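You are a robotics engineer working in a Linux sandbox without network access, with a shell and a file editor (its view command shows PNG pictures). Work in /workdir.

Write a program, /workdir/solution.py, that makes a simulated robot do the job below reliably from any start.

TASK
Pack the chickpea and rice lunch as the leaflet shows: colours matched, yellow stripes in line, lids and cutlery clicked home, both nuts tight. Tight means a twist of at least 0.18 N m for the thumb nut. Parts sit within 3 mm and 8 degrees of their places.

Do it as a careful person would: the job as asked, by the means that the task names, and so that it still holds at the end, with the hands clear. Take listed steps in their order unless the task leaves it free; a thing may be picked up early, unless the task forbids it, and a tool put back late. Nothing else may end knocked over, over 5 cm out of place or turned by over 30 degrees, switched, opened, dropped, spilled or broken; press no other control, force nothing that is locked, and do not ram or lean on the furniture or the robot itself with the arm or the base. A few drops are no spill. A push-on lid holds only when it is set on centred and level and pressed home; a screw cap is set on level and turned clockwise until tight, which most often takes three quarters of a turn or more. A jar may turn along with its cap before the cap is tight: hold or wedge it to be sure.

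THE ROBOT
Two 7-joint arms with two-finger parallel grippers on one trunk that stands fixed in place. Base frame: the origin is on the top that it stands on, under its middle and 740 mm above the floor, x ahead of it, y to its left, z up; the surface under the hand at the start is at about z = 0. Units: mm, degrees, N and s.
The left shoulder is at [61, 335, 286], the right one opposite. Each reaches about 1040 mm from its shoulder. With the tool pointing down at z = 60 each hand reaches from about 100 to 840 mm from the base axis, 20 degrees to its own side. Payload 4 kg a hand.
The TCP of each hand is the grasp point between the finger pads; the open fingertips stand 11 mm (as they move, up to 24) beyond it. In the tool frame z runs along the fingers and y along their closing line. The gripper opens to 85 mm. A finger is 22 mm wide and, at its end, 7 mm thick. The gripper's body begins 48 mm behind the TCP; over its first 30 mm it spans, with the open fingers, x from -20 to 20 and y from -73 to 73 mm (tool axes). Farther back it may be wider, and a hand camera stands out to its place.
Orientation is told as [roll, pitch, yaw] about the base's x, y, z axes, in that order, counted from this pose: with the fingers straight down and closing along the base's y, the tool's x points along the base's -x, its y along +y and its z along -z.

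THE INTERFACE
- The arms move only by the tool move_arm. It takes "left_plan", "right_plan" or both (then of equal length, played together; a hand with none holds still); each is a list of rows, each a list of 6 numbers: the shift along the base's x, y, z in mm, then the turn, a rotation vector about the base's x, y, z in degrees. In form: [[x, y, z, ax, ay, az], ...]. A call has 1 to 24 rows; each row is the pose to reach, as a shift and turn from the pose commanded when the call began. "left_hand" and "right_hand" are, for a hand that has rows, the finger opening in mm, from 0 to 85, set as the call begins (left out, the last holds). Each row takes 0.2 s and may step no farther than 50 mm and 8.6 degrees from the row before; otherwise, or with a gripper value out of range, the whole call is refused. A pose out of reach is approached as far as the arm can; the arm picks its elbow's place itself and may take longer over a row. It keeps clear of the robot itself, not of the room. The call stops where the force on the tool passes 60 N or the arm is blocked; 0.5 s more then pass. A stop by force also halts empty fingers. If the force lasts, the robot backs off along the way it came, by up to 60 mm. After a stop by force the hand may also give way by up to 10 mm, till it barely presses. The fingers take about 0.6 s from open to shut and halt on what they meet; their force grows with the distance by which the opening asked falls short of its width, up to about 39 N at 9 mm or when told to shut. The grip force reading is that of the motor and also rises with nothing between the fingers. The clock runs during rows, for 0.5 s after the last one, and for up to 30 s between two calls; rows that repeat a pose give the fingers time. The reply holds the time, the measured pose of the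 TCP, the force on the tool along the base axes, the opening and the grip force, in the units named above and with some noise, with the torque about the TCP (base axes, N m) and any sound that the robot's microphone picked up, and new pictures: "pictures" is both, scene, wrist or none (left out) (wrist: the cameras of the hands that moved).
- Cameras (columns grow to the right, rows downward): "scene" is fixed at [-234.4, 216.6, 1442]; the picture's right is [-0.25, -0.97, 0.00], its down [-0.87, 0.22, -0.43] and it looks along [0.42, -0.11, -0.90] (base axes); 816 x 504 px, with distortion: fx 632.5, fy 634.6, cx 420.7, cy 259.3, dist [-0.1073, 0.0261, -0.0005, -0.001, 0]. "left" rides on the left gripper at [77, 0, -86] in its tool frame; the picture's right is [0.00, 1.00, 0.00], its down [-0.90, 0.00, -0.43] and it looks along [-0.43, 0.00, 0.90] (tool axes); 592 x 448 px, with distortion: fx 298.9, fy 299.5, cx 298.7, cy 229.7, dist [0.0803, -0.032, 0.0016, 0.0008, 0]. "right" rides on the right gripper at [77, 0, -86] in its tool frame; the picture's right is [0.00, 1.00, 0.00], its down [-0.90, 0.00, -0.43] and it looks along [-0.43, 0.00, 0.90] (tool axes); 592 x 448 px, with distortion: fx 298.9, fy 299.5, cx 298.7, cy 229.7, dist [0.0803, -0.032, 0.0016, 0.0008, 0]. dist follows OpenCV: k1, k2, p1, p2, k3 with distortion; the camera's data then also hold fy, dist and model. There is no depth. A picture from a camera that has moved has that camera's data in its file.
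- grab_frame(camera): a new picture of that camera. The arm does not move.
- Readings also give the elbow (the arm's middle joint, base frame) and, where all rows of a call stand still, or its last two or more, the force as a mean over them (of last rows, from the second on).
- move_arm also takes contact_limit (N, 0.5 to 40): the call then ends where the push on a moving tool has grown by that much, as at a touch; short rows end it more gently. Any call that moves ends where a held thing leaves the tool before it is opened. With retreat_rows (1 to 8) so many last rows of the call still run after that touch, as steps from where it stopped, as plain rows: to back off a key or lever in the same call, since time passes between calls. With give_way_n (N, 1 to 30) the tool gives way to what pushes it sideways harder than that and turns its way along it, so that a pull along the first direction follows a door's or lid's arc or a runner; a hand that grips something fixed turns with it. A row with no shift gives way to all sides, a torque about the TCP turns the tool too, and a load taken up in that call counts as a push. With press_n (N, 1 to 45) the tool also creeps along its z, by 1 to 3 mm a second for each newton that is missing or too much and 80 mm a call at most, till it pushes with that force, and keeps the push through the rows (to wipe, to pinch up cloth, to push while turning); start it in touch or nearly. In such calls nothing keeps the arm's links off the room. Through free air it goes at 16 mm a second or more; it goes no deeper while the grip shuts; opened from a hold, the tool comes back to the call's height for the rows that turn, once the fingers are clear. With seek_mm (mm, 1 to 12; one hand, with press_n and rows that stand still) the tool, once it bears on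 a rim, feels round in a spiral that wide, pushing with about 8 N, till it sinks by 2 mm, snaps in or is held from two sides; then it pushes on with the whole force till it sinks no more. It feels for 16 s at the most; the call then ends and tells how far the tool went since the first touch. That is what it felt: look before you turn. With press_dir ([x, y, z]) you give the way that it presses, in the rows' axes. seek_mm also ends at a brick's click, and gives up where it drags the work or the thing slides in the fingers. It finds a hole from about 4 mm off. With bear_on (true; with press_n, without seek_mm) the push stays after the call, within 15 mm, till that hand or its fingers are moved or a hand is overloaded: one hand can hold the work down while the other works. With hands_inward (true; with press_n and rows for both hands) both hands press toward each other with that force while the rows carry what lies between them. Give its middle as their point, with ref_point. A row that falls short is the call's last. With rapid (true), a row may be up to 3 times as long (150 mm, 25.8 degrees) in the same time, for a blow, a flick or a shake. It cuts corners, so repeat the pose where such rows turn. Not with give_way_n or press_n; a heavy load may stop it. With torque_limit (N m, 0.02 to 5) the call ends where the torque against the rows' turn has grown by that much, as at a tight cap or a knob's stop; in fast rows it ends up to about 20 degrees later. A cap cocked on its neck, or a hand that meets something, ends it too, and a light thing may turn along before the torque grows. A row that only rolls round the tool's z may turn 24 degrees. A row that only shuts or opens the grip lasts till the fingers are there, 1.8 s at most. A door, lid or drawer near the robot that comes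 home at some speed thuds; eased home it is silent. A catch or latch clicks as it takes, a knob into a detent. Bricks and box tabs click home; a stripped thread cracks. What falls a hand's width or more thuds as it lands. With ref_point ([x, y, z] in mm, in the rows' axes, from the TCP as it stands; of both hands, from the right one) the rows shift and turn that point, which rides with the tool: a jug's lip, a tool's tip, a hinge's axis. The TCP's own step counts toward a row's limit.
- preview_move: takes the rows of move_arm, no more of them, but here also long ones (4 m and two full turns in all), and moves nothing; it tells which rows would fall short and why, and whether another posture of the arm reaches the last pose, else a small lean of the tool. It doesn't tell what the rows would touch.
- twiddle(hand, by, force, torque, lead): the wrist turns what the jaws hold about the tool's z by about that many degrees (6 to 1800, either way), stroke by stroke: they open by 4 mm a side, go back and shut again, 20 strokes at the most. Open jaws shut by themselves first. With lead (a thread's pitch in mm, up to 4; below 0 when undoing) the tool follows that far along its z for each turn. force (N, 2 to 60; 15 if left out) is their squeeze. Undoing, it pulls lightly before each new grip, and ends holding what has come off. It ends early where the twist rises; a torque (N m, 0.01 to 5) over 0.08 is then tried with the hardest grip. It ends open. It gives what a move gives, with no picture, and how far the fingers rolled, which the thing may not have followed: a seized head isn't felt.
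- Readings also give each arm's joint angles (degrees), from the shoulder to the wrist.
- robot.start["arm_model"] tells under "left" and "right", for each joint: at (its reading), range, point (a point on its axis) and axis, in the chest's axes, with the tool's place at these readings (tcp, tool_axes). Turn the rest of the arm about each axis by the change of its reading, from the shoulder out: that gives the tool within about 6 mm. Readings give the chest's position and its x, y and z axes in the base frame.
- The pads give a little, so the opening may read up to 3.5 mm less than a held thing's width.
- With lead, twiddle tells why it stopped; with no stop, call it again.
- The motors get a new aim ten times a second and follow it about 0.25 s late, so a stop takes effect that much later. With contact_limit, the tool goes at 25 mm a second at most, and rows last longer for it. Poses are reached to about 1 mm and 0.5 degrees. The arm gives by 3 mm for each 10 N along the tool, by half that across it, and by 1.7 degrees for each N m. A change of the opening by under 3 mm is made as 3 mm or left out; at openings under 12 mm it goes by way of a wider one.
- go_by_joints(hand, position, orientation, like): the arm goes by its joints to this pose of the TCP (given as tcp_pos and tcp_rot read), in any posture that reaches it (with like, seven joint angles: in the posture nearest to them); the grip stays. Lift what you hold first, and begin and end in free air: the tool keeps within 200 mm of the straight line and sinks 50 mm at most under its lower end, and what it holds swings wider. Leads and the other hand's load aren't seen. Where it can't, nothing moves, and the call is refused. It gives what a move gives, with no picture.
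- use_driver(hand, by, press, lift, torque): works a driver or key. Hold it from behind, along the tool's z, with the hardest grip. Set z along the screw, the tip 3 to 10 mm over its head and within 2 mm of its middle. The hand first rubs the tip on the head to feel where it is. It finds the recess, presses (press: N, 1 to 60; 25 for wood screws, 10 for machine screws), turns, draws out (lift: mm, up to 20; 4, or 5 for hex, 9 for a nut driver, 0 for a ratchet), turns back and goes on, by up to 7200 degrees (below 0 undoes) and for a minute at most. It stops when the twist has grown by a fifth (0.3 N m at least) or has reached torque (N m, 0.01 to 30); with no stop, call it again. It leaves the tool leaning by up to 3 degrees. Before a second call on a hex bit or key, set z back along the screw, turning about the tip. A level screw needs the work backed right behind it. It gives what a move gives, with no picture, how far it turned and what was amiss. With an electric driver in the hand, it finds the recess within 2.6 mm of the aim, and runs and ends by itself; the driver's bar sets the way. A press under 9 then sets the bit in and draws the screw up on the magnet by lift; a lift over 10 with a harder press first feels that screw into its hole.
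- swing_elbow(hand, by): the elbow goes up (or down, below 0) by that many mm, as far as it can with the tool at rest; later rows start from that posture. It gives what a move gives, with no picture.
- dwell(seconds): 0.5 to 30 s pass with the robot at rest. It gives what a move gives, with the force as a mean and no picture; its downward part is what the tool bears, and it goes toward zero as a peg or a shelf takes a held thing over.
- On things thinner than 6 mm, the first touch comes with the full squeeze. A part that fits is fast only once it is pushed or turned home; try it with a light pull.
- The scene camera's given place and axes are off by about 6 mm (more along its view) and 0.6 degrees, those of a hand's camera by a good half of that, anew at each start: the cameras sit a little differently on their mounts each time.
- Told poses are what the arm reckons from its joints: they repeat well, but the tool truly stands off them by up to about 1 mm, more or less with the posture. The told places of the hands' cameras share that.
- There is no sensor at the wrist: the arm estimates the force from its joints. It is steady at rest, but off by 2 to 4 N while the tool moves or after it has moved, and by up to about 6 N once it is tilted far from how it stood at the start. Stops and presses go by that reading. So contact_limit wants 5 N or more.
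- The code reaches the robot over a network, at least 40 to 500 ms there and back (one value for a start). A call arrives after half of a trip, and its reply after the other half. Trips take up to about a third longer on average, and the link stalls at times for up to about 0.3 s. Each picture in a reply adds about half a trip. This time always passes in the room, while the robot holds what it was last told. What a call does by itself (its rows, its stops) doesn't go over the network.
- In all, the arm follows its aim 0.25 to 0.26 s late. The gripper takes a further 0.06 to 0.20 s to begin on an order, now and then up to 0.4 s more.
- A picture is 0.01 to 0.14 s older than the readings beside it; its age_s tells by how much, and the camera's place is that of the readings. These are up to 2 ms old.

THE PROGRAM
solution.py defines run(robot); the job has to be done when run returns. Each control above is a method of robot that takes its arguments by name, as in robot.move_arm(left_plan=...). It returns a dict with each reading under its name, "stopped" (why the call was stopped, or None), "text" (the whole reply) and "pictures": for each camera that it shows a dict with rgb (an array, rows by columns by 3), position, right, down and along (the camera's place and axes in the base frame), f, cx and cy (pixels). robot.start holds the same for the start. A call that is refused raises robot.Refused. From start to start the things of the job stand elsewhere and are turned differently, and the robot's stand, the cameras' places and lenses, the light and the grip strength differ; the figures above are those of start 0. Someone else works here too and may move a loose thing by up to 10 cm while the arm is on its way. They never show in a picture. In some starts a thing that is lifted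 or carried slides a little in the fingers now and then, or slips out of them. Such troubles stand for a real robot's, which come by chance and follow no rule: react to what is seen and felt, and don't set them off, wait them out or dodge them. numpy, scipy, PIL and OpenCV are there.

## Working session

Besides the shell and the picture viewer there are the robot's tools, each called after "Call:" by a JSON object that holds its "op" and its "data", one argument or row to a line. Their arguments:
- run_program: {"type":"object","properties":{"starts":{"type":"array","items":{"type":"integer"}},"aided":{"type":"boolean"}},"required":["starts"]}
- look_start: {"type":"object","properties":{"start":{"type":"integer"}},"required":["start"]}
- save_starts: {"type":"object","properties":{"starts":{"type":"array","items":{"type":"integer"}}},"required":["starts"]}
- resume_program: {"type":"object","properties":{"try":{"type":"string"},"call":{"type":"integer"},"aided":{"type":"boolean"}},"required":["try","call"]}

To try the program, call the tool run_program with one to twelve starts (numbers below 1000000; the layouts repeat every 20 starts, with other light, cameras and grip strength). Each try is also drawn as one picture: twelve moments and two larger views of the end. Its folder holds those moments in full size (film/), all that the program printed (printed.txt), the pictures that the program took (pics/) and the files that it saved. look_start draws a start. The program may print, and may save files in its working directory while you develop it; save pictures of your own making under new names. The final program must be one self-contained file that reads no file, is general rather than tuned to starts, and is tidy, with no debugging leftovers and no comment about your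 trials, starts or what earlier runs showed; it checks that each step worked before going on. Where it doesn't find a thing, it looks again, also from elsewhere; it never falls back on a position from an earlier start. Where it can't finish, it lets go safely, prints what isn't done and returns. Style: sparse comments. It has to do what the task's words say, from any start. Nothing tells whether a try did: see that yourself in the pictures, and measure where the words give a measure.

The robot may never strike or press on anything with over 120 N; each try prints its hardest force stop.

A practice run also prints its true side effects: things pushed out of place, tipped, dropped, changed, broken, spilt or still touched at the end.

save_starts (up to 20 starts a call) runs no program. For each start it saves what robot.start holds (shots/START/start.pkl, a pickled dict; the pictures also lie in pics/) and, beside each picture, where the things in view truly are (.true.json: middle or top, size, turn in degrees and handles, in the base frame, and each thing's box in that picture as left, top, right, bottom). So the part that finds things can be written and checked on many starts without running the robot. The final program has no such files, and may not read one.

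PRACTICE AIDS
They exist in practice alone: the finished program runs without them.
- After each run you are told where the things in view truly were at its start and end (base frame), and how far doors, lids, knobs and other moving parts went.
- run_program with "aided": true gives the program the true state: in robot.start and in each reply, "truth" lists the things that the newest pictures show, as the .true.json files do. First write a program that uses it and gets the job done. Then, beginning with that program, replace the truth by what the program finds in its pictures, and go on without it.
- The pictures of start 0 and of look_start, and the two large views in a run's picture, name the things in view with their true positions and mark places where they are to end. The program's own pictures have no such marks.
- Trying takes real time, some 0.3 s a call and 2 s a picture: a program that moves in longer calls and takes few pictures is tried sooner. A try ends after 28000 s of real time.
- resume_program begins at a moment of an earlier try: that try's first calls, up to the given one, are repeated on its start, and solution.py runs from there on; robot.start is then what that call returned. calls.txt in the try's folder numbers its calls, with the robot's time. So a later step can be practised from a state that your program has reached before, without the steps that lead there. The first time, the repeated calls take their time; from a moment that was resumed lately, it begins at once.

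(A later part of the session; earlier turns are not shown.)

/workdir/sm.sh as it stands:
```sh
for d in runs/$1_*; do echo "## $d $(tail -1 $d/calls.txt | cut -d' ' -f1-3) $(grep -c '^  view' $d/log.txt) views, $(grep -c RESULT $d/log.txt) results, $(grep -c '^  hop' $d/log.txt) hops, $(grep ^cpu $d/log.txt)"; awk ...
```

Call:
{"op": "run_program", "data": {
  "starts": [119,120,121,122,124,125,126,127,128]
}}

```text
start 119: the program ran to its end; ended at 1854 s after 886 calls; force stops 0; side effects: none; picture: runs/034_start119/film.png
truly, at the start (base frame, mm): deep lunch tier middle [468.0, 100.0, 70.0], turned -90.0 degrees; rice tub middle [341.0, 503.0, 29.0], turned -136.0 degrees; chickpea tub middle [172.0, 501.0, 28.0], turned -162.0 degrees; shallow lunch tier middle [540.0, 391.0, 28.0], turned 46.0 degrees; cilantro pot middle [192.0, -48.0, 21.0], turned -46.0 degrees; lemon pot middle [261.0, -196.0, 21.0], turned 137.0 degrees; yogurt pot middle [181.0, -170.0, 20.0], turned 1.0 degrees; chili pot middle [344.0, -286.0, 21.0], turned 130.0 degrees; lunch box cover middle [473.0, -200.0, 24.0], turned -90.0 degrees; rice tub lid middle [304.0, 187.0, 12.0], turned 168.0 degrees; chickpea tub lid middle [179.0, 184.0, 11.0], turned 3.0 degrees; green pot cap middle [180.0, -394.0, 6.0], turned 94.0 degrees; yellow pot cap middle [270.0, -276.0, 12.0], turned 55.0 degrees; blue pot cap middle [293.0, -70.0, 12.0], turned 115.0 degrees; orange pot cap middle [331.0, -203.0, 12.0], turned 95.0 degrees; lunch spoon middle [210.0, 52.0, 12.0], turned 19.0 degrees
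truly, at the end (base frame, mm): deep lunch tier middle [468.0, 100.0, 70.0], turned -90.0 degrees; shallow lunch tier middle [469.0, 100.0, 90.0], turned -89.0 degrees; cilantro pot middle [443.0, 144.0, 87.0], turned -16.0 degrees; lemon pot middle [444.0, 54.0, 87.0], turned -65.0 degrees; yogurt pot middle [181.0, -170.0, 20.0], turned 1.0 degrees; chili pot middle [285.0, -110.0, 25.0], turned -103.0 degrees; lunch box cover middle [473.0, -200.0, 24.0], turned -90.0 degrees; green pot cap middle [180.0, -394.0, 6.0], turned 94.0 degrees; yellow pot cap middle [270.0, -276.0, 12.0], turned 55.0 degrees; blue pot cap middle [293.0, -69.0, 12.0], turned 115.0 degrees; orange pot cap middle [331.0, -203.0, 12.0], turned 95.0 degrees; lunch spoon middle [210.0, 52.0, 12.0], turned 19.0 degrees; lunch fork middle [246.0, 322.0, 12.0], turned 11.0 degrees; thumb nut middle [567.0, 208.0, 14.0], turned -142.0 degrees; thumb nut middle [356.0, 327.0, 14.0], turned -116.0 degrees; leaflet middle [-150.0, 773.0, 363.0], turned 180.0 degrees
Giving up: the orange pot is nowhere to be seen.
Not done: the cover is not packed; the orange cap is not packed; the blue cap is not packed; the yellow cap is not packed; the green cap is not packed

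start 120: the program ran to its end; ended at 1500 s after 715 calls; force stops 0; side effects: none; picture: runs/034_start120/film.png
truly, at the start (base frame, mm): deep lunch tier middle [473.0, 60.0, 70.0], turned -90.0 degrees; rice tub middle [333.0, 495.0, 29.0], turned -30.0 degrees; chickpea tub middle [536.0, 249.0, 29.0], turned 96.0 degrees; shallow lunch tier middle [535.0, 394.0, 28.0], turned -166.0 degrees; cilantro pot middle [380.0, -239.0, 21.0], turned 98.0 degrees; lemon pot middle [321.0, -27.0, 21.0], turned 116.0 degrees; yogurt pot middle [369.0, -338.0, 21.0], turned -103.0 degrees; chili pot middle [375.0, 99.0, 21.0], turned 12.0 degrees; lunch box cover middle [475.0, -240.0, 24.0], turned -90.0 degrees; rice tub lid middle [202.0, 119.0, 12.0], turned 46.0 degrees; chickpea tub lid middle [218.0, 320.0, 12.0], turned -121.0 degrees; green pot cap middle [276.0, -160.0, 12.0], turned 37.0 degrees; yellow pot cap middle [178.0, -234.0, 10.0], turned 119.0 degrees; blue pot cap middle [281.0, -397.0, 9.0], turned 151.0 degrees; orange pot cap middle [183.0, -133.0, 10.0], turned -23.0 degrees; lunch spoon middle [210.0, -7.0, 12.0], turned 165.0 degrees
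truly, at the end (base frame, mm): deep lunch tier middle [474.0, 60.0, 70.0], turned -91.0 degrees; shallow lunch tier middle [474.0, 59.0, 90.0], turned -91.0 degrees; lunch box cover middle [473.0, 60.0, 130.0], turned -91.0 degrees; lunch spoon middle [437.0, 61.0, 123.0], turned -91.0 degrees; lunch fork middle [509.0, 60.0, 123.0], turned -91.0 degrees; thumb nut middle [473.0, -46.0, 127.0], turned 99.0 degrees; thumb nut middle [475.0, 166.0, 127.0], turned 153.0 degrees; leaflet middle [-150.0, 773.0, 363.0], turned 180.0 degrees; address label middle [220.0, -692.0, 75.0], turned -90.0 degrees; chickpea carton middle [48.0, -742.0, 21.0], turned 0.0 degrees; brown carton left wall middle [115.0, -907.0, 9.0], turned to 2.0 degrees (shut 90.0, open 0.0); label feeder middle [246.0, -693.0, 38.0], turned -90.0 degrees; rice box middle [48.0, -643.0, 20.0], turned 3.0 degrees; brown carton left bottom flap middle [25.0, -907.0, 9.0], turned to 0.0 degrees (shut 90.0, open 0.0); brown carton left top flap middle [205.0, -907.0, 9.0], turned to 0.0 degrees (shut 90.0, open 0.0); brown carton front bottom flap middle [21.0, -943.0, 2.0], turned to 0.0 degrees (shut 90.0, open 0.0)
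truly, parts that move: brown carton left wall turns from 90 (shut) to 0 (open) degrees: 2 at the start, 2 to 2 on the way, 2 at the end; brown carton left bottom flap turns from 90 (shut) to 0 (open) degrees: 0 at the start, 0 to 0 on the way, 0 at the end; brown carton left top flap turns from 90 (shut) to 0 (open) degrees: 0 at the start, 0 to 0 on the way, 0 at the end; brown carton front bottom flap turns from 90 (shut) to 0 (open) degrees: 0 at the start, 0 to 0 on the way, 0 at the end
The lunch is packed.

start 121: the program ran to its end; ended at 1446 s after 738 calls; force stops 0; side effects: none; picture: runs/034_start121/film.png
truly, at the start (base frame, mm): deep lunch tier middle [473.0, 160.0, 70.0], turned -90.0 degrees; rice tub middle [305.0, 622.0, 27.0], turned 156.0 degrees; chickpea tub middle [237.0, 468.0, 29.0], turned -83.0 degrees; shallow lunch tier middle [549.0, 442.0, 28.0], turned -6.0 degrees; cilantro pot middle [260.0, -62.0, 21.0], turned -76.0 degrees; lemon pot middle [284.0, 270.0, 21.0], turned 123.0 degrees; yogurt pot middle [177.0, -68.0, 19.0], turned -69.0 degrees; chili pot middle [276.0, -171.0, 21.0], turned 41.0 degrees; lunch box cover middle [473.0, -154.0, 24.0], turned -90.0 degrees; rice tub lid middle [197.0, 85.0, 12.0], turned -87.0 degrees; chickpea tub lid middle [305.0, 373.0, 12.0], turned -92.0 degrees; green pot cap middle [364.0, 156.0, 12.0], turned -91.0 degrees; yellow pot cap middle [207.0, -135.0, 12.0], turned 165.0 degrees; blue pot cap middle [194.0, 16.0, 12.0], turned -173.0 degrees; orange pot cap middle [339.0, -244.0, 12.0], turned 34.0 degrees; lunch spoon middle [208.0, 178.0, 12.0], turned 7.0 degrees
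truly, at the end (base frame, mm): deep lunch tier middle [473.0, 161.0, 70.0], turned -90.0 degrees; shallow lunch tier middle [473.0, 161.0, 90.0], turned -90.0 degrees; lunch box cover middle [473.0, 161.0, 130.0], turned -90.0 degrees; lunch spoon middle [437.0, 161.0, 123.0], turned -90.0 degrees; lunch fork middle [509.0, 161.0, 123.0], turned -90.0 degrees; thumb nut middle [473.0, 55.0, 127.0], turned 154.0 degrees; thumb nut middle [473.0, 267.0, 127.0], turned -129.0 degrees; leaflet middle [-150.0, 877.0, 363.0], turned -179.0 degrees; brown carton left wall middle [115.0, -807.0, 9.0], turned to 2.0 degrees (shut 90.0, open 0.0); brown carton left bottom flap middle [25.0, -807.0, 9.0], turned to 0.0 degrees (shut 90.0, open 0.0); address label middle [220.0, -592.0, 75.0], turned -90.0 degrees; brown carton front bottom flap middle [21.0, -843.0, 2.0], turned to 0.0 degrees (shut 90.0, open 0.0); brown carton left top flap middle [205.0, -807.0, 9.0], turned to 0.0 degrees (shut 90.0, open 0.0); chickpea carton middle [48.0, -643.0, 21.0], turned 0.0 degrees; brown carton front top flap middle [209.0, -843.0, 2.0], turned to 0.0 degrees (shut 90.0, open 0.0); label feeder middle [246.0, -593.0, 38.0], turned -90.0 degrees
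truly, parts that move: brown carton left wall turns from 90 (shut) to 0 (open) degrees: 2 at the start, 2 to 2 on the way, 2 at the end; brown carton left bottom flap turns from 90 (shut) to 0 (open) degrees: 0 at the start, 0 to 0 on the way, 0 at the end; brown carton front bottom flap turns from 90 (shut) to 0 (open) degrees: 0 at the start, 0 to 0 on the way, 0 at the end; brown carton left top flap turns from 90 (shut) to 0 (open) degrees: 0 at the start, 0 to 0 on the way, 0 at the end; brown carton front top flap turns from 90 (shut) to 0 (open) degrees: 0 at the start, 0 to 0 on the way, 0 at the end
The lunch is packed.

start 122: the program ran to its end; ended at 1343 s after 727 calls; force stops 0; side effects: none; picture: runs/034_start122/film.png
truly, at the start (base frame, mm): deep lunch tier middle [473.0, 160.0, 70.0], turned -90.0 degrees; rice tub middle [342.0, 559.0, 29.0], turned -124.0 degrees; chickpea tub middle [195.0, 458.0, 29.0], turned 15.0 degrees; shallow lunch tier middle [499.0, 439.0, 28.0], turned -99.0 degrees; cilantro pot middle [359.0, -62.0, 21.0], turned 23.0 degrees; lemon pot middle [367.0, 141.0, 21.0], turned 82.0 degrees; yogurt pot middle [278.0, -135.0, 21.0], turned 153.0 degrees; chili pot middle [275.0, -293.0, 18.0], turned 86.0 degrees; lunch box cover middle [475.0, -140.0, 24.0], turned -90.0 degrees; rice tub lid middle [187.0, 354.0, 12.0], turned 90.0 degrees; chickpea tub lid middle [242.0, 268.0, 12.0], turned -106.0 degrees; green pot cap middle [178.0, -198.0, 10.0], turned -149.0 degrees; yellow pot cap middle [337.0, -249.0, 12.0], turned -25.0 degrees; blue pot cap middle [198.0, -275.0, 10.0], turned 153.0 degrees; orange pot cap middle [264.0, -11.0, 12.0], turned 9.0 degrees; lunch spoon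 middle [220.0, 183.0, 12.0], turned -168.0 degrees
truly, at the end (base frame, mm): deep lunch tier middle [474.0, 162.0, 70.0], turned -90.0 degrees; shallow lunch tier middle [475.0, 162.0, 90.0], turned -91.0 degrees; lunch box cover middle [475.0, 162.0, 130.0], turned -90.0 degrees; lunch spoon middle [439.0, 163.0, 123.0], turned -90.0 degrees; lunch fork middle [511.0, 162.0, 123.0], turned -90.0 degrees; thumb nut middle [475.0, 268.0, 127.0], turned 58.0 degrees; thumb nut middle [473.0, 56.0, 127.0], turned 105.0 degrees; brown carton left wall middle [115.0, -807.0, 9.0], turned to 2.0 degrees (shut 90.0, open 0.0); brown carton left bottom flap middle [25.0, -807.0, 9.0], turned to 0.0 degrees (shut 90.0, open 0.0); address label middle [220.0, -592.0, 75.0], turned -90.0 degrees; brown carton front bottom flap middle [21.0, -843.0, 2.0], turned to 0.0 degrees (shut 90.0, open 0.0); brown carton left top flap middle [205.0, -807.0, 9.0], turned to 0.0 degrees (shut 90.0, open 0.0); chickpea carton middle [48.0, -643.0, 21.0], turned 0.0 degrees; brown carton front top flap middle [209.0, -843.0, 2.0], turned to 0.0 degrees (shut 90.0, open 0.0); label feeder middle [246.0, -593.0, 38.0], turned -90.0 degrees; brown carton back wall middle [115.0, -1012.0, 12.0], turned to 178.0 degrees (shut 90.0, open 0.0)
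truly, parts that move: brown carton left wall turns from 90 (shut) to 0 (open) degrees: 2 at the start, 2 to 2 on the way, 2 at the end; brown carton left bottom flap turns from 90 (shut) to 0 (open) degrees: 0 at the start, 0 to 0 on the way, 0 at the end; brown carton front bottom flap turns from 90 (shut) to 0 (open) degrees: 0 at the start, 0 to 0 on the way, 0 at the end; brown carton left top flap turns from 90 (shut) to 0 (open) degrees: 0 at the start, 0 to 0 on the way, 0 at the end; brown carton front top flap turns from 90 (shut) to 0 (open) degrees: 0 at the start, 0 to 0 on the way, 0 at the end; brown carton back wall turns from 90 (shut) to 0 (open) degrees: 178 at the start, 178 to 178 on the way, 178 at the end
The lunch is packed.

start 124: the program ran to its end; ended at 1602 s after 717 calls; force stops 0; side effects: none; picture: runs/034_start124/film.png
truly, at the start (base frame, mm): deep lunch tier middle [464.0, 151.0, 70.0], turned -89.0 degrees; rice tub middle [300.0, 574.0, 29.0], turned 36.0 degrees; chickpea tub middle [351.0, 459.0, 29.0], turned 86.0 degrees; shallow lunch tier middle [497.0, 420.0, 28.0], turned -101.0 degrees; cilantro pot middle [344.0, -186.0, 21.0], turned 10.0 degrees; lemon pot middle [389.0, -39.0, 21.0], turned -71.0 degrees; yogurt pot middle [335.0, -103.0, 21.0], turned 116.0 degrees; chili pot middle [192.0, -18.0, 21.0], turned -4.0 degrees; lunch box cover middle [466.0, -212.0, 24.0], turned -97.0 degrees; rice tub lid middle [187.0, 306.0, 12.0], turned -35.0 degrees; chickpea tub lid middle [327.0, 327.0, 12.0], turned -129.0 degrees; green pot cap middle [182.0, -171.0, 11.0], turned -45.0 degrees; yellow pot cap middle [276.0, -302.0, 10.0], turned 75.0 degrees; blue pot cap middle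 [254.0, -86.0, 12.0], turned -89.0 degrees; orange pot cap middle [180.0, 54.0, 11.0], turned 70.0 degrees; lunch spoon middle [213.0, 155.0, 12.0], turned -31.0 degrees
truly, at the end (base frame, mm): deep lunch tier middle [463.0, 151.0, 70.0], turned -89.0 degrees; shallow lunch tier middle [464.0, 151.0, 90.0], turned -89.0 degrees; lunch box cover middle [464.0, 150.0, 130.0], turned -89.0 degrees; lunch spoon middle [428.0, 151.0, 123.0], turned -89.0 degrees; lunch fork middle [500.0, 151.0, 123.0], turned -89.0 degrees; thumb nut middle [462.0, 257.0, 127.0], turned 116.0 degrees; thumb nut middle [465.0, 45.0, 127.0], turned -89.0 degrees; brown carton left wall middle [115.0, -807.0, 9.0], turned to 2.0 degrees (shut 90.0, open 0.0); brown carton left bottom flap middle [25.0, -807.0, 9.0], turned to 0.0 degrees (shut 90.0, open 0.0); address label middle [220.0, -592.0, 75.0], turned -90.0 degrees; brown carton front bottom flap middle [21.0, -843.0, 2.0], turned to 0.0 degrees (shut 90.0, open 0.0); brown carton left top flap middle [205.0, -807.0, 9.0], turned to 0.0 degrees (shut 90.0, open 0.0); chickpea carton middle [48.0, -643.0, 21.0], turned 0.0 degrees; brown carton front top flap middle [209.0, -843.0, 2.0], turned to 0.0 degrees (shut 90.0, open 0.0); label feeder middle [246.0, -593.0, 38.0], turned -90.0 degrees; brown carton back wall middle [115.0, -1012.0, 12.0], turned to 178.0 degrees (shut 90.0, open 0.0)
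truly, parts that move: brown carton left wall turns from 90 (shut) to 0 (open) degrees: 2 at the start, 2 to 2 on the way, 2 at the end; brown carton left bottom flap turns from 90 (shut) to 0 (open) degrees: 0 at the start, 0 to 0 on the way, 0 at the end; brown carton front bottom flap turns from 90 (shut) to 0 (open) degrees: 0 at the start, 0 to 0 on the way, 0 at the end; brown carton left top flap turns from 90 (shut) to 0 (open) degrees: 0 at the start, 0 to 0 on the way, 0 at the end; brown carton front top flap turns from 90 (shut) to 0 (open) degrees: 0 at the start, 0 to 0 on the way, 0 at the end; brown carton back wall turns from 90 (shut) to 0 (open) degrees: 178 at the start, 178 to 178 on the way, 178 at the end
The lunch is packed.

start 125: the program ran to its end; ended at 1181 s after 602 calls; force stops 5, the hardest at 82 N; side effects: none; picture: runs/034_start125/film.png
truly, at the start (base frame, mm): deep lunch tier middle [473.0, 160.0, 70.0], turned -90.0 degrees; rice tub middle [238.0, 605.0, 28.0], turned 106.0 degrees; chickpea tub middle [267.0, 495.0, 29.0], turned 57.0 degrees; shallow lunch tier middle [500.0, 428.0, 28.0], turned -178.0 degrees; cilantro pot middle [404.0, -17.0, 21.0], turned 102.0 degrees; lemon pot middle [262.0, 159.0, 21.0], turned -7.0 degrees; yogurt pot middle [178.0, -240.0, 19.0], turned 178.0 degrees; chili pot middle [177.0, 221.0, 19.0], turned -137.0 degrees; lunch box cover middle [451.0, -195.0, 24.0], turned -81.0 degrees; rice tub lid middle [305.0, 285.0, 12.0], turned -92.0 degrees; chickpea tub lid middle [305.0, 373.0, 12.0], turned -92.0 degrees; green pot cap middle [308.0, -58.0, 12.0], turned 168.0 degrees; yellow pot cap middle [331.0, -287.0, 10.0], turned -8.0 degrees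; blue pot cap middle [225.0, -87.0, 12.0], turned 31.0 degrees; orange pot cap middle [243.0, -302.0, 6.0], turned -166.0 degrees; lunch spoon middle [186.0, 21.0, 11.0], turned -38.0 degrees
truly, at the end (base frame, mm): deep lunch tier middle [400.0, 75.0, 70.0], turned -86.0 degrees; shallow lunch tier middle [400.0, 75.0, 90.0], turned -86.0 degrees; lunch box cover middle [400.0, 75.0, 130.0], turned -86.0 degrees; lunch spoon middle [186.0, 21.0, 11.0], turned -38.0 degrees; lunch fork middle [315.0, 141.0, 12.0], turned -90.0 degrees; thumb nut middle [139.0, 343.0, 8.0], turned -37.0 degrees; thumb nut middle [407.0, -31.0, 129.0], turned -36.0 degrees; leaflet middle [-150.0, 876.0, 363.0], turned -179.0 degrees; brown carton left wall middle [115.0, -807.0, 9.0], turned to 2.0 degrees (shut 90.0, open 0.0); brown carton left bottom flap middle [25.0, -807.0, 9.0], turned to 0.0 degrees (shut 90.0, open 0.0); brown carton middle [115.0, -843.0, 2.0], turned -90.0 degrees; address label middle [220.0, -592.0, 75.0], turned -90.0 degrees; brown carton front bottom flap middle [21.0, -843.0, 2.0], turned to 0.0 degrees (shut 90.0, open 0.0); brown carton left top flap middle [205.0, -807.0, 9.0], turned to 0.0 degrees (shut 90.0, open 0.0); chickpea carton middle [48.0, -643.0, 21.0], turned 0.0 degrees; brown carton front top flap middle [209.0, -843.0, 2.0], turned to 0.0 degrees (shut 90.0, open 0.0)
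truly, parts that move: brown carton left wall turns from 90 (shut) to 0 (open) degrees: 2 at the start, 2 to 2 on the way, 2 at the end; brown carton left bottom flap turns from 90 (shut) to 0 (open) degrees: 0 at the start, 0 to 0 on the way, 0 at the end; brown carton front bottom flap turns from 90 (shut) to 0 (open) degrees: 0 at the start, 0 to 0 on the way, 0 at the end; brown carton left top flap turns from 90 (shut) to 0 (open) degrees: 0 at the start, 0 to 0 on the way, 0 at the end; brown carton front top flap turns from 90 (shut) to 0 (open) degrees: 0 at the start, 0 to 0 on the way, 0 at the end
Giving up: the left arm did not get through.
Not done: the spoon is not packed; the fork is not packed; the nut is not packed.

start 126: the program ran to its end; ended at 1542 s after 789 calls; force stops 0; side effects: none; picture: runs/034_start126/film.png
truly, at the start (base frame, mm): deep lunch tier middle [415.0, 217.0, 70.0], turned -90.0 degrees; rice tub middle [227.0, 659.0, 29.0], turned 19.0 degrees; chickpea tub middle [249.0, 518.0, 29.0], turned -88.0 degrees; shallow lunch tier middle [463.0, 485.0, 28.0], turned 19.0 degrees; cilantro pot middle [152.0, -253.0, 15.0], turned -8.0 degrees; lemon pot middle [147.0, 2.0, 21.0], turned 77.0 degrees; yogurt pot middle [288.0, -73.0, 21.0], turned -11.0 degrees; chili pot middle [280.0, -15.0, 21.0], turned -90.0 degrees; lunch box cover middle [414.0, -83.0, 24.0], turned -90.0 degrees; rice tub lid middle [248.0, 343.0, 12.0], turned -92.0 degrees; chickpea tub lid middle [248.0, 431.0, 12.0], turned -92.0 degrees; green pot cap middle [216.0, -13.0, 12.0], turned -125.0 degrees; yellow pot cap middle [137.0, -158.0, 12.0], turned 69.0 degrees; blue pot cap middle [141.0, 212.0, 12.0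], turned 166.0 degrees; orange pot cap middle [256.0, 92.0, 12.0], turned 22.0 degrees; lunch spoon middle [196.0, 199.0, 12.0], turned -90.0 degrees
truly, at the end (base frame, mm): deep lunch tier middle [415.0, 219.0, 70.0], turned -91.0 degrees; shallow lunch tier middle [415.0, 218.0, 90.0], turned -91.0 degrees; lunch box cover middle [415.0, 218.0, 130.0], turned -91.0 degrees; lunch spoon middle [379.0, 219.0, 123.0], turned -91.0 degrees; lunch fork middle [451.0, 218.0, 123.0], turned -91.0 degrees; thumb nut middle [414.0, 113.0, 127.0], turned -157.0 degrees; thumb nut middle [416.0, 325.0, 127.0], turned -97.0 degrees; leaflet middle [-200.0, 923.0, 363.0], turned 180.0 degrees; brown carton left wall middle [65.0, -757.0, 9.0], turned to 2.0 degrees (shut 90.0, open 0.0); brown carton left top flap middle [155.0, -757.0, 9.0], turned to 0.0 degrees (shut 90.0, open 0.0); brown carton middle [65.0, -793.0, 2.0], turned -90.0 degrees; brown carton front top flap middle [159.0, -793.0, 2.0], turned to 0.0 degrees (shut 90.0, open 0.0); brown carton left bottom flap middle [-25.0, -757.0, 9.0], turned to 0.0 degrees (shut 90.0, open 0.0); brown carton front bottom flap middle [-29.0, -793.0, 2.0], turned to 0.0 degrees (shut 90.0, open 0.0); address label middle [170.0, -542.0, 75.0], turned -90.0 degrees; brown carton back wall middle [65.0, -962.0, 12.0], turned to 178.0 degrees (shut 90.0, open 0.0)
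truly, parts that move: brown carton left wall turns from 90 (shut) to 0 (open) degrees: 2 at the start, 2 to 2 on the way, 2 at the end; brown carton left top flap turns from 90 (shut) to 0 (open) degrees: 0 at the start, 0 to 0 on the way, 0 at the end; brown carton front top flap turns from 90 (shut) to 0 (open) degrees: 0 at the start, 0 to 0 on the way, 0 at the end; brown carton left bottom flap turns from 90 (shut) to 0 (open) degrees: 0 at the start, 0 to 0 on the way, 0 at the end; brown carton front bottom flap turns from 90 (shut) to 0 (open) degrees: 0 at the start, 0 to 0 on the way, 0 at the end; brown carton back wall turns from 90 (shut) to 0 (open) degrees: 178 at the start, 178 to 178 on the way, 178 at the end
The lunch is packed.

start 127: the program ran to its end; ended at 1562 s after 795 calls; force stops 0; side effects: none; picture: runs/034_start127/film.png
truly, at the start (base frame, mm): deep lunch tier middle [473.0, 160.0, 70.0], turned -90.0 degrees; rice tub middle [281.0, 596.0, 29.0], turned -89.0 degrees; chickpea tub middle [311.0, 430.0, 29.0], turned 175.0 degrees; shallow lunch tier middle [533.0, 461.0, 28.0], turned -67.0 degrees; cilantro pot middle [335.0, -120.0, 21.0], turned -15.0 degrees; lemon pot middle [403.0, -302.0, 15.0], turned 153.0 degrees; yogurt pot middle [335.0, -266.0, 21.0], turned 3.0 degrees; chili pot middle [201.0, 74.0, 21.0], turned 148.0 degrees; lunch box cover middle [475.0, -140.0, 24.0], turned -90.0 degrees; rice tub lid middle [345.0, 316.0, 12.0], turned -102.0 degrees; chickpea tub lid middle [179.0, 392.0, 11.0], turned 100.0 degrees; green pot cap middle [311.0, -21.0, 12.0], turned -149.0 degrees; yellow pot cap middle [197.0, -250.0, 12.0], turned -104.0 degrees; blue pot cap middle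 [174.0, -59.0, 9.0], turned 52.0 degrees; orange pot cap middle [278.0, -184.0, 12.0], turned 75.0 degrees; lunch spoon middle [255.0, 141.0, 12.0], turned -90.0 degrees
truly, at the end (base frame, mm): deep lunch tier middle [474.0, 161.0, 70.0], turned -90.0 degrees; shallow lunch tier middle [475.0, 161.0, 90.0], turned -90.0 degrees; lunch box cover middle [474.0, 161.0, 130.0], turned -90.0 degrees; lunch spoon middle [438.0, 162.0, 123.0], turned -90.0 degrees; lunch fork middle [510.0, 162.0, 123.0], turned -90.0 degrees; thumb nut middle [474.0, 267.0, 127.0], turned 81.0 degrees; thumb nut middle [474.0, 55.0, 127.0], turned -114.0 degrees; brown carton left wall middle [115.0, -807.0, 9.0], turned to 2.0 degrees (shut 90.0, open 0.0); brown carton left bottom flap middle [25.0, -807.0, 9.0], turned to 0.0 degrees (shut 90.0, open 0.0); address label middle [220.0, -592.0, 75.0], turned -90.0 degrees; brown carton front bottom flap middle [21.0, -843.0, 2.0], turned to 0.0 degrees (shut 90.0, open 0.0); brown carton left top flap middle [205.0, -807.0, 9.0], turned to 0.0 degrees (shut 90.0, open 0.0); chickpea carton middle [48.0, -643.0, 21.0], turned 0.0 degrees; brown carton front top flap middle [209.0, -843.0, 2.0], turned to 0.0 degrees (shut 90.0, open 0.0); label feeder middle [246.0, -593.0, 38.0], turned -90.0 degrees; brown carton back wall middle [115.0, -1012.0, 12.0], turned to 178.0 degrees (shut 90.0, open 0.0)
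truly, parts that move: brown carton left wall turns from 90 (shut) to 0 (open) degrees: 2 at the start, 2 to 2 on the way, 2 at the end; brown carton left bottom flap turns from 90 (shut) to 0 (open) degrees: 0 at the start, 0 to 0 on the way, 0 at the end; brown carton front bottom flap turns from 90 (shut) to 0 (open) degrees: 0 at the start, 0 to 0 on the way, 0 at the end; brown carton left top flap turns from 90 (shut) to 0 (open) degrees: 0 at the start, 0 to 0 on the way, 0 at the end; brown carton front top flap turns from 90 (shut) to 0 (open) degrees: 0 at the start, 0 to 0 on the way, 0 at the end; brown carton back wall turns from 90 (shut) to 0 (open) degrees: 178 at the start, 178 to 178 on the way, 178 at the end
The lunch is packed.

start 128: the program ran to its end; ended at 1363 s after 704 calls; force stops 0; side effects: none; picture: runs/034_start128/film.png
truly, at the start (base frame, mm): deep lunch tier middle [475.0, 191.0, 70.0], turned -90.0 degrees; chickpea tub middle [334.0, 471.0, 29.0], turned -35.0 degrees; shallow lunch tier middle [515.0, 526.0, 28.0], turned -100.0 degrees; cilantro pot middle [352.0, -137.0, 21.0], turned 4.0 degrees; lemon pot middle [419.0, 28.0, 21.0], turned -150.0 degrees; yogurt pot middle [361.0, -202.0, 21.0], turned 138.0 degrees; chili pot middle [219.0, -298.0, 15.0], turned -124.0 degrees; lunch box cover middle [480.0, -174.0, 24.0], turned -97.0 degrees; rice tub lid middle [179.0, 201.0, 10.0], turned 7.0 degrees; chickpea tub lid middle [181.0, 447.0, 11.0], turned -84.0 degrees; green pot cap middle [193.0, -2.0, 12.0], turned 12.0 degrees; yellow pot cap middle [194.0, 99.0, 12.0], turned -120.0 degrees; blue pot cap middle [348.0, -25.0, 12.0], turned -62.0 degrees; orange pot cap middle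 [261.0, -3.0, 12.0], turned -9.0 degrees; lunch spoon middle [257.0, 172.0, 12.0], turned -90.0 degrees; lunch fork middle [357.0, 140.0, 12.0], turned -72.0 degrees
truly, at the end (base frame, mm): deep lunch tier middle [476.0, 192.0, 70.0], turned -90.0 degrees; shallow lunch tier middle [477.0, 191.0, 90.0], turned -90.0 degrees; lunch box cover middle [477.0, 192.0, 130.0], turned -90.0 degrees; lunch spoon middle [441.0, 193.0, 123.0], turned -90.0 degrees; lunch fork middle [513.0, 192.0, 123.0], turned -90.0 degrees; thumb nut middle [477.0, 298.0, 127.0], turned -61.0 degrees; thumb nut middle [476.0, 86.0, 127.0], turned 61.0 degrees; leaflet middle [-150.0, 876.0, 363.0], turned -179.0 degrees; brown carton left wall middle [115.0, -807.0, 9.0], turned to 2.0 degrees (shut 90.0, open 0.0); brown carton left bottom flap middle [25.0, -807.0, 9.0], turned to 0.0 degrees (shut 90.0, open 0.0); address label middle [220.0, -592.0, 75.0], turned -90.0 degrees; brown carton front bottom flap middle [21.0, -843.0, 2.0], turned to 0.0 degrees (shut 90.0, open 0.0); brown carton left top flap middle [205.0, -807.0, 9.0], turned to 0.0 degrees (shut 90.0, open 0.0); chickpea carton middle [48.0, -643.0, 21.0], turned 0.0 degrees; brown carton front top flap middle [209.0, -843.0, 2.0], turned to 0.0 degrees (shut 90.0, open 0.0); label feeder middle [246.0, -593.0, 38.0], turned -90.0 degrees
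truly, parts that move: brown carton left wall turns from 90 (shut) to 0 (open) degrees: 2 at the start, 2 to 2 on the way, 2 at the end; brown carton left bottom flap turns from 90 (shut) to 0 (open) degrees: 0 at the start, 0 to 0 on the way, 0 at the end; brown carton front bottom flap turns from 90 (shut) to 0 (open) degrees: 0 at the start, 0 to 0 on the way, 0 at the end; brown carton left top flap turns from 90 (shut) to 0 (open) degrees: 0 at the start, 0 to 0 on the way, 0 at the end; brown carton front top flap turns from 90 (shut) to 0 (open) degrees: 0 at the start, 0 to 0 on the way, 0 at the end
The lunch is packed.
```

```bash
cd /workdir; bash sm.sh 034 12 | cut -c1-200; awk '/===== nut/{n++} n>=2' runs/034_start125/log.txt | head -60 | cut -c1-250
```

```text
## runs/034_start119 886 1853.7 s 285 views, 7 results, 11 hops, cpu 95.35
   [red tub] TROUBLE the red tub is not where it was
   [red tub] located red tub [127.3 529.3 -3.0 y22.4 t1.4]
   [white lid]   call 189 move_arm stopped in row 4 (right hand): the held thing left the tool; the commanded pose is now the measured one []
   [white lid] TROUBLE the white lid slipped out of the fingers
   [white lid] located white lid [307.1 196.0 5.5 y168.8 t6.9]
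   [shallow 0.20] put down shallow [554.9 406.6 54.2 y-180.0 t0.4]
   [orange pot]   call 335 move_arm stopped in row 11 (left hand): the held thing left the tool; the commanded pose is now the measured one ['heard: thud']
   [orange pot] TROUBLE the orange pot slipped out of the fingers
   [orange pot] located orange pot [287.4 -111.5 8.2 y-2.8 t12.3]
   [orange pot] TROUBLE the orange pot is not where it was
   [orange pot] located orange pot None
   [orange pot] TROUBLE the orange pot is nowhere to be seen
## runs/034_start120 715 1499.4 s 163 views, 16 results, 18 hops, cpu 86.83
   [nut 9.75] put down nut [480.2 -148.4 34.4 y90.1 t10.0]
   [nut 11.19] put down nut [330.8 103.6 37.4 y-104.7 t20.1]
## runs/034_start121 738 1445.6 s 170 views, 16 results, 18 hops, cpu 81.37
   [white tub] put down white tub [373.2 10.3 52.9 y29.8 t3.2]
   [shallow 0.00] TROUBLE the shallow is not between the fingers
   [shallow 0.00] located shallow [592.4 483.4 5.9 y-3.6 t0.0]
   [nut 12.17] put down nut [399.8 -20.6 35.8 y-45.1 t30.1]
## runs/034_start122 727 1343.0 s 169 views, 16 results, 18 hops, cpu 88.28
   [yellow pot] put down yellow pot [330.5 99.9 47.6 y60.1 t0.3]
   [blue cap] put down blue cap [557.1 347.1 30.8 y119.1 t22.8]
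   [nut 10.44] put down nut [531.5 348.0 34.9 y120.0 t19.9]
## runs/034_start124 717 1601.6 s 163 views, 16 results, 18 hops, cpu 84.72
   [red tub] TROUBLE the red tub is not where it was
   [red tub] located red tub [384.4 533.5 4.0 y84.1 t0.9]
   [nut 9.89] put down nut [554.9 322.3 34.1 y-74.9 t9.9]
## runs/034_start125 602 1180.5 s 148 views, 14 results, 15 hops, cpu 89.30
   [yellow pot]   call 260 move_arm stopped in row 6 (right hand): the held thing left the tool; the commanded pose is now the measured one ['heard: thud']
   [yellow pot] TROUBLE the yellow pot slipped out of the fingers
   [yellow pot] located yellow pot [262.3 158.0 3.4 y0.3 t0.6]
   [nut 15.65] put down nut [351.2 7.0 35.8 y-59.9 t30.2]
   [nut 15.65]   call 564 move_arm stopped in row 8 (right hand): the held thing left the tool; the commanded pose is now the measured one ['heard: thud']
   [nut 15.65] TROUBLE the nut slipped out of the fingers
   [nut 15.65] located nut [471.2 52.7 120.8 y-0.0 t2.1]
   [nut 0.78] put down nut [406.0 -25.0 32.5 y-180.0 t0.0]
   [nut 0.78]   call 588 move_arm stopped in row 22 (left hand): the force on the tool passed its limit at 76 N (the readings are from after the []
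   [nut 0.78] blocked stopped in row 22 (left hand): the force on the tool passed its limit at 76 N (the readings are from after the stop); the commanded pose is now the 
   [nut 0.78] TROUBLE the left arm did not get through
   [nut 0.78] put down nut [405.0 -26.0 32.5 y90.0 t0.0]
## runs/034_start126 789 1542.0 s 176 views, 16 results, 18 hops, cpu 85.87
   [red tub]   call 119 move_arm stopped in row 6 (left hand): the held thing left the tool; the commanded pose is now the measured one []
   [red tub] TROUBLE the red tub slipped out of the fingers
   [red tub] located red tub [301.3 522.0 3.0 y86.0 t0.3]
   [white lid] put down white lid [343.1 77.4 30.3 y-59.5 t15.6]
   [nut 3.44] put down nut [305.5 51.6 33.8 y90.1 t9.8]
   [fork 3.04] TROUBLE the fork is not between the fingers
   [fork 3.04] located fork [185.9 189.0 6.3 y-66.1 t3.0]
## runs/034_start127 795 1562.5 s 166 views, 16 results, 35 hops, cpu 77.05
   [shallow 0.00] TROUBLE the shallow does not go into its place
   [shallow 0.00] put down shallow [502.1 350.9 50.2 y149.9 t0.1]
   [nut 10.69] put down nut [404.0 -23.5 35.8 y120.1 t19.9]
## runs/034_start128 704 1362.8 s 163 views, 16 results, 18 hops, cpu 77.38
   [orange pot] TROUBLE the orange pot is not where it was
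   [orange pot] located orange pot [138.8 -247.2 -2.5 y0.6 t0.5]
   [nut 10.55] put down nut [555.3 373.5 34.5 y-75.0 t10.0]
===== nut 15.65 right [5.9 -3.4 31.3 y150.0 t30.0] 25.00 False
  view 138 call 552 right [133.7 322.6 350.9 y151.7 t19.6] (-0.13 -0.22 0.01) [77, 46, 9, 32, -25, 95, -103]
  view 139 call 554 right [193.3 347.7 90.9 y152.2 t19.8] (-0.02 0.16 0.05) [73, 59, 7, 53, -28, 65, -86]
measure nut [188.1 353.3 5.7 y-1.3 t36.8] 0.77 [183.2 353.5 6.0 y-2.9 t0.0] 0.40 False
  view 140 call 560 right [185.7 351.2 34.9 y151.6 t19.2] (0.46 -0.58 0.22) [74, 63, 7, 56, -29, 58, -84]
before [-1.9 0.6 0.0 y-0.1 t0.0] 0.40 False 0.78
grip nut 26.50 29.80 [-0.9, -0.4, -0.9]
  view 141 call 561 right [185.7 351.3 35.3 y151.7 t19.2] (0.46 -0.48 0.62) [74, 63, 7, 56, -29, 58, -84]
held (-0.87 -0.14 0.81)
put down nut [351.2 7.0 35.8 y-59.9 t30.2]
  call 564 move_arm stopped in row 8 (right hand): the held thing left the tool; the commanded pose is now the measured one ['heard: thud']
TROUBLE the nut slipped out of the fingers
  view 142 call 566 right [157.2 260.7 353.9 y-168.9 t0.1] (0.04 0.02 -0.05) [83, 44, 8, 32, -6, 104, -67]
  view 143 call 569 right [157.1 260.7 353.8 y-29.1 t0.1] (-0.01 0.02 -0.10) [77, 45, -15, 32, 11, 104, 66]
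located nut [471.2 52.7 120.8 y-0.0 t2.1]
===== nut 0.78 left [0.0 0.0 27.0 y45.0 t0.0] 0.00 True
  view 144 call 576 left [503.9 83.7 256.9 y44.8 t2.1] (0.00 -0.22 -0.13) [10, 35, -34, 73, 18, 79, 92]
  view 145 call 578 left [466.9 45.9 207.5 y44.9 t2.1] (0.11 -0.18 -0.18) [15, 36, -33, 82, 19, 71, 85]
measure nut [473.7 54.1 119.8 y-0.4 t2.7] 0.95 [479.4 56.3 6.0 y-0.3 t0.0] 0.21 True
  view 146 call 584 left [473.3 52.7 146.3 y89.5 t2.7] (-0.05 -0.13 -0.48) [23, 37, -20, 88, 17, 59, 42]
before [-0.3 0.8 0.0 y0.0 t0.0] 0.71 False 0.50
grip nut 24.80 29.50 [-1.5, 0.8, 0.5]
  view 147 call 585 left [473.2 52.7 146.3 y89.5 t2.7] (-0.15 -0.13 -0.48) [23, 37, -20, 88, 17, 59, 42]
held (-0.98 0.03 -0.47)
put down nut [406.0 -25.0 32.5 y-180.0 t0.0]
  call 588 move_arm stopped in row 22 (left hand): the force on the tool passed its limit at 76 N (the readings are from after the []
blocked stopped in row 22 (left hand): the force on the tool passed its limit at 76 N (the readings are from after the stop); the commanded pose is now the measured one [406.0 -25.0 143.2 y-180.0 t0.0] [404.9 -29.5 143.3 y-179.9 t0.9] 4.66 0.95 [46.5
TROUBLE the left arm did not get through
put down nut [405.0 -26.0 32.5 y90.0 t0.0]
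  call 590 move_arm stopped in row 7 (left hand): the force on the tool passed its limit at 65 N (the readings are from after the  []
blocked stopped in row 7 (left hand): the force on the tool passed its limit at 65 N (the readings are from after the stop); the commanded pose is now the measured one [405.4 -29.4 143.3 y173.4 t0.9] [405.7 -30.1 143.2 y160.5 t1.4] 0.72 12.88 [43.7, 
TROUBLE the left arm did not get through
put down nut [405.0 -26.0 32.5 y90.0 t0.0]
  call 592 move_arm stopped in row 6 (left hand): the force on the tool passed its limit at 76 N (the readings are from after the  []
blocked stopped in row 6 (left hand): the force on the tool passed its limit at 76 N (the readings are from after the stop); the commanded pose is now the measured one [406.3 -30.1 143.2 y153.9 t1.3] [406.6 -30.5 143.3 y141.7 t1.6] 0.48 12.24 [40.9, 
TROUBLE the left arm did not get through
put down nut [405.5 -25.8 32.5 y120.0 t0.0]
  call 594 move_arm stopped in row 5 (left hand): the force on the tool passed its limit at 80 N (the readings are from after the  []
blocked stopped in row 5 (left hand): the force on the tool passed its limit at 80 N (the readings are from after the stop); the commanded pose is now the measured one [406.6 -30.5 143.3 y141.7 t1.6] [406.4 -31.7 143.1 y124.4 t1.5] 1.23 17.31 [38.2, 
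TROUBLE the left arm did not get through
Traceback (most recent call last):
  File "solution.py", line 1753, in run
    packer.pack()
    ~~~~~~~~~~~^^
  File "solution.py", line 1734, in pack
    self.install(parts)
    ~~~~~~~~~~~~^^^^^^^
  File "solution.py", line 1725, in install
    self.report(trouble)
    ~~~~~~~~~~~^^^^^^^^^
  File "solution.py", line 1709, in report
    raise trouble
  File "solution.py", line 1717, in install
    self.deliver(self.busy)
    ~~~~~~~~~~~~^^^^^^^^^^^
  File "solution.py", line 1546, in deliver
    return self.put_down(hand)
           ~~~~~~~~~~~~~^^^^^^
  File "solution.py", line 1516, in put_down
    self.travel(hand, raised(pose, 60))
```

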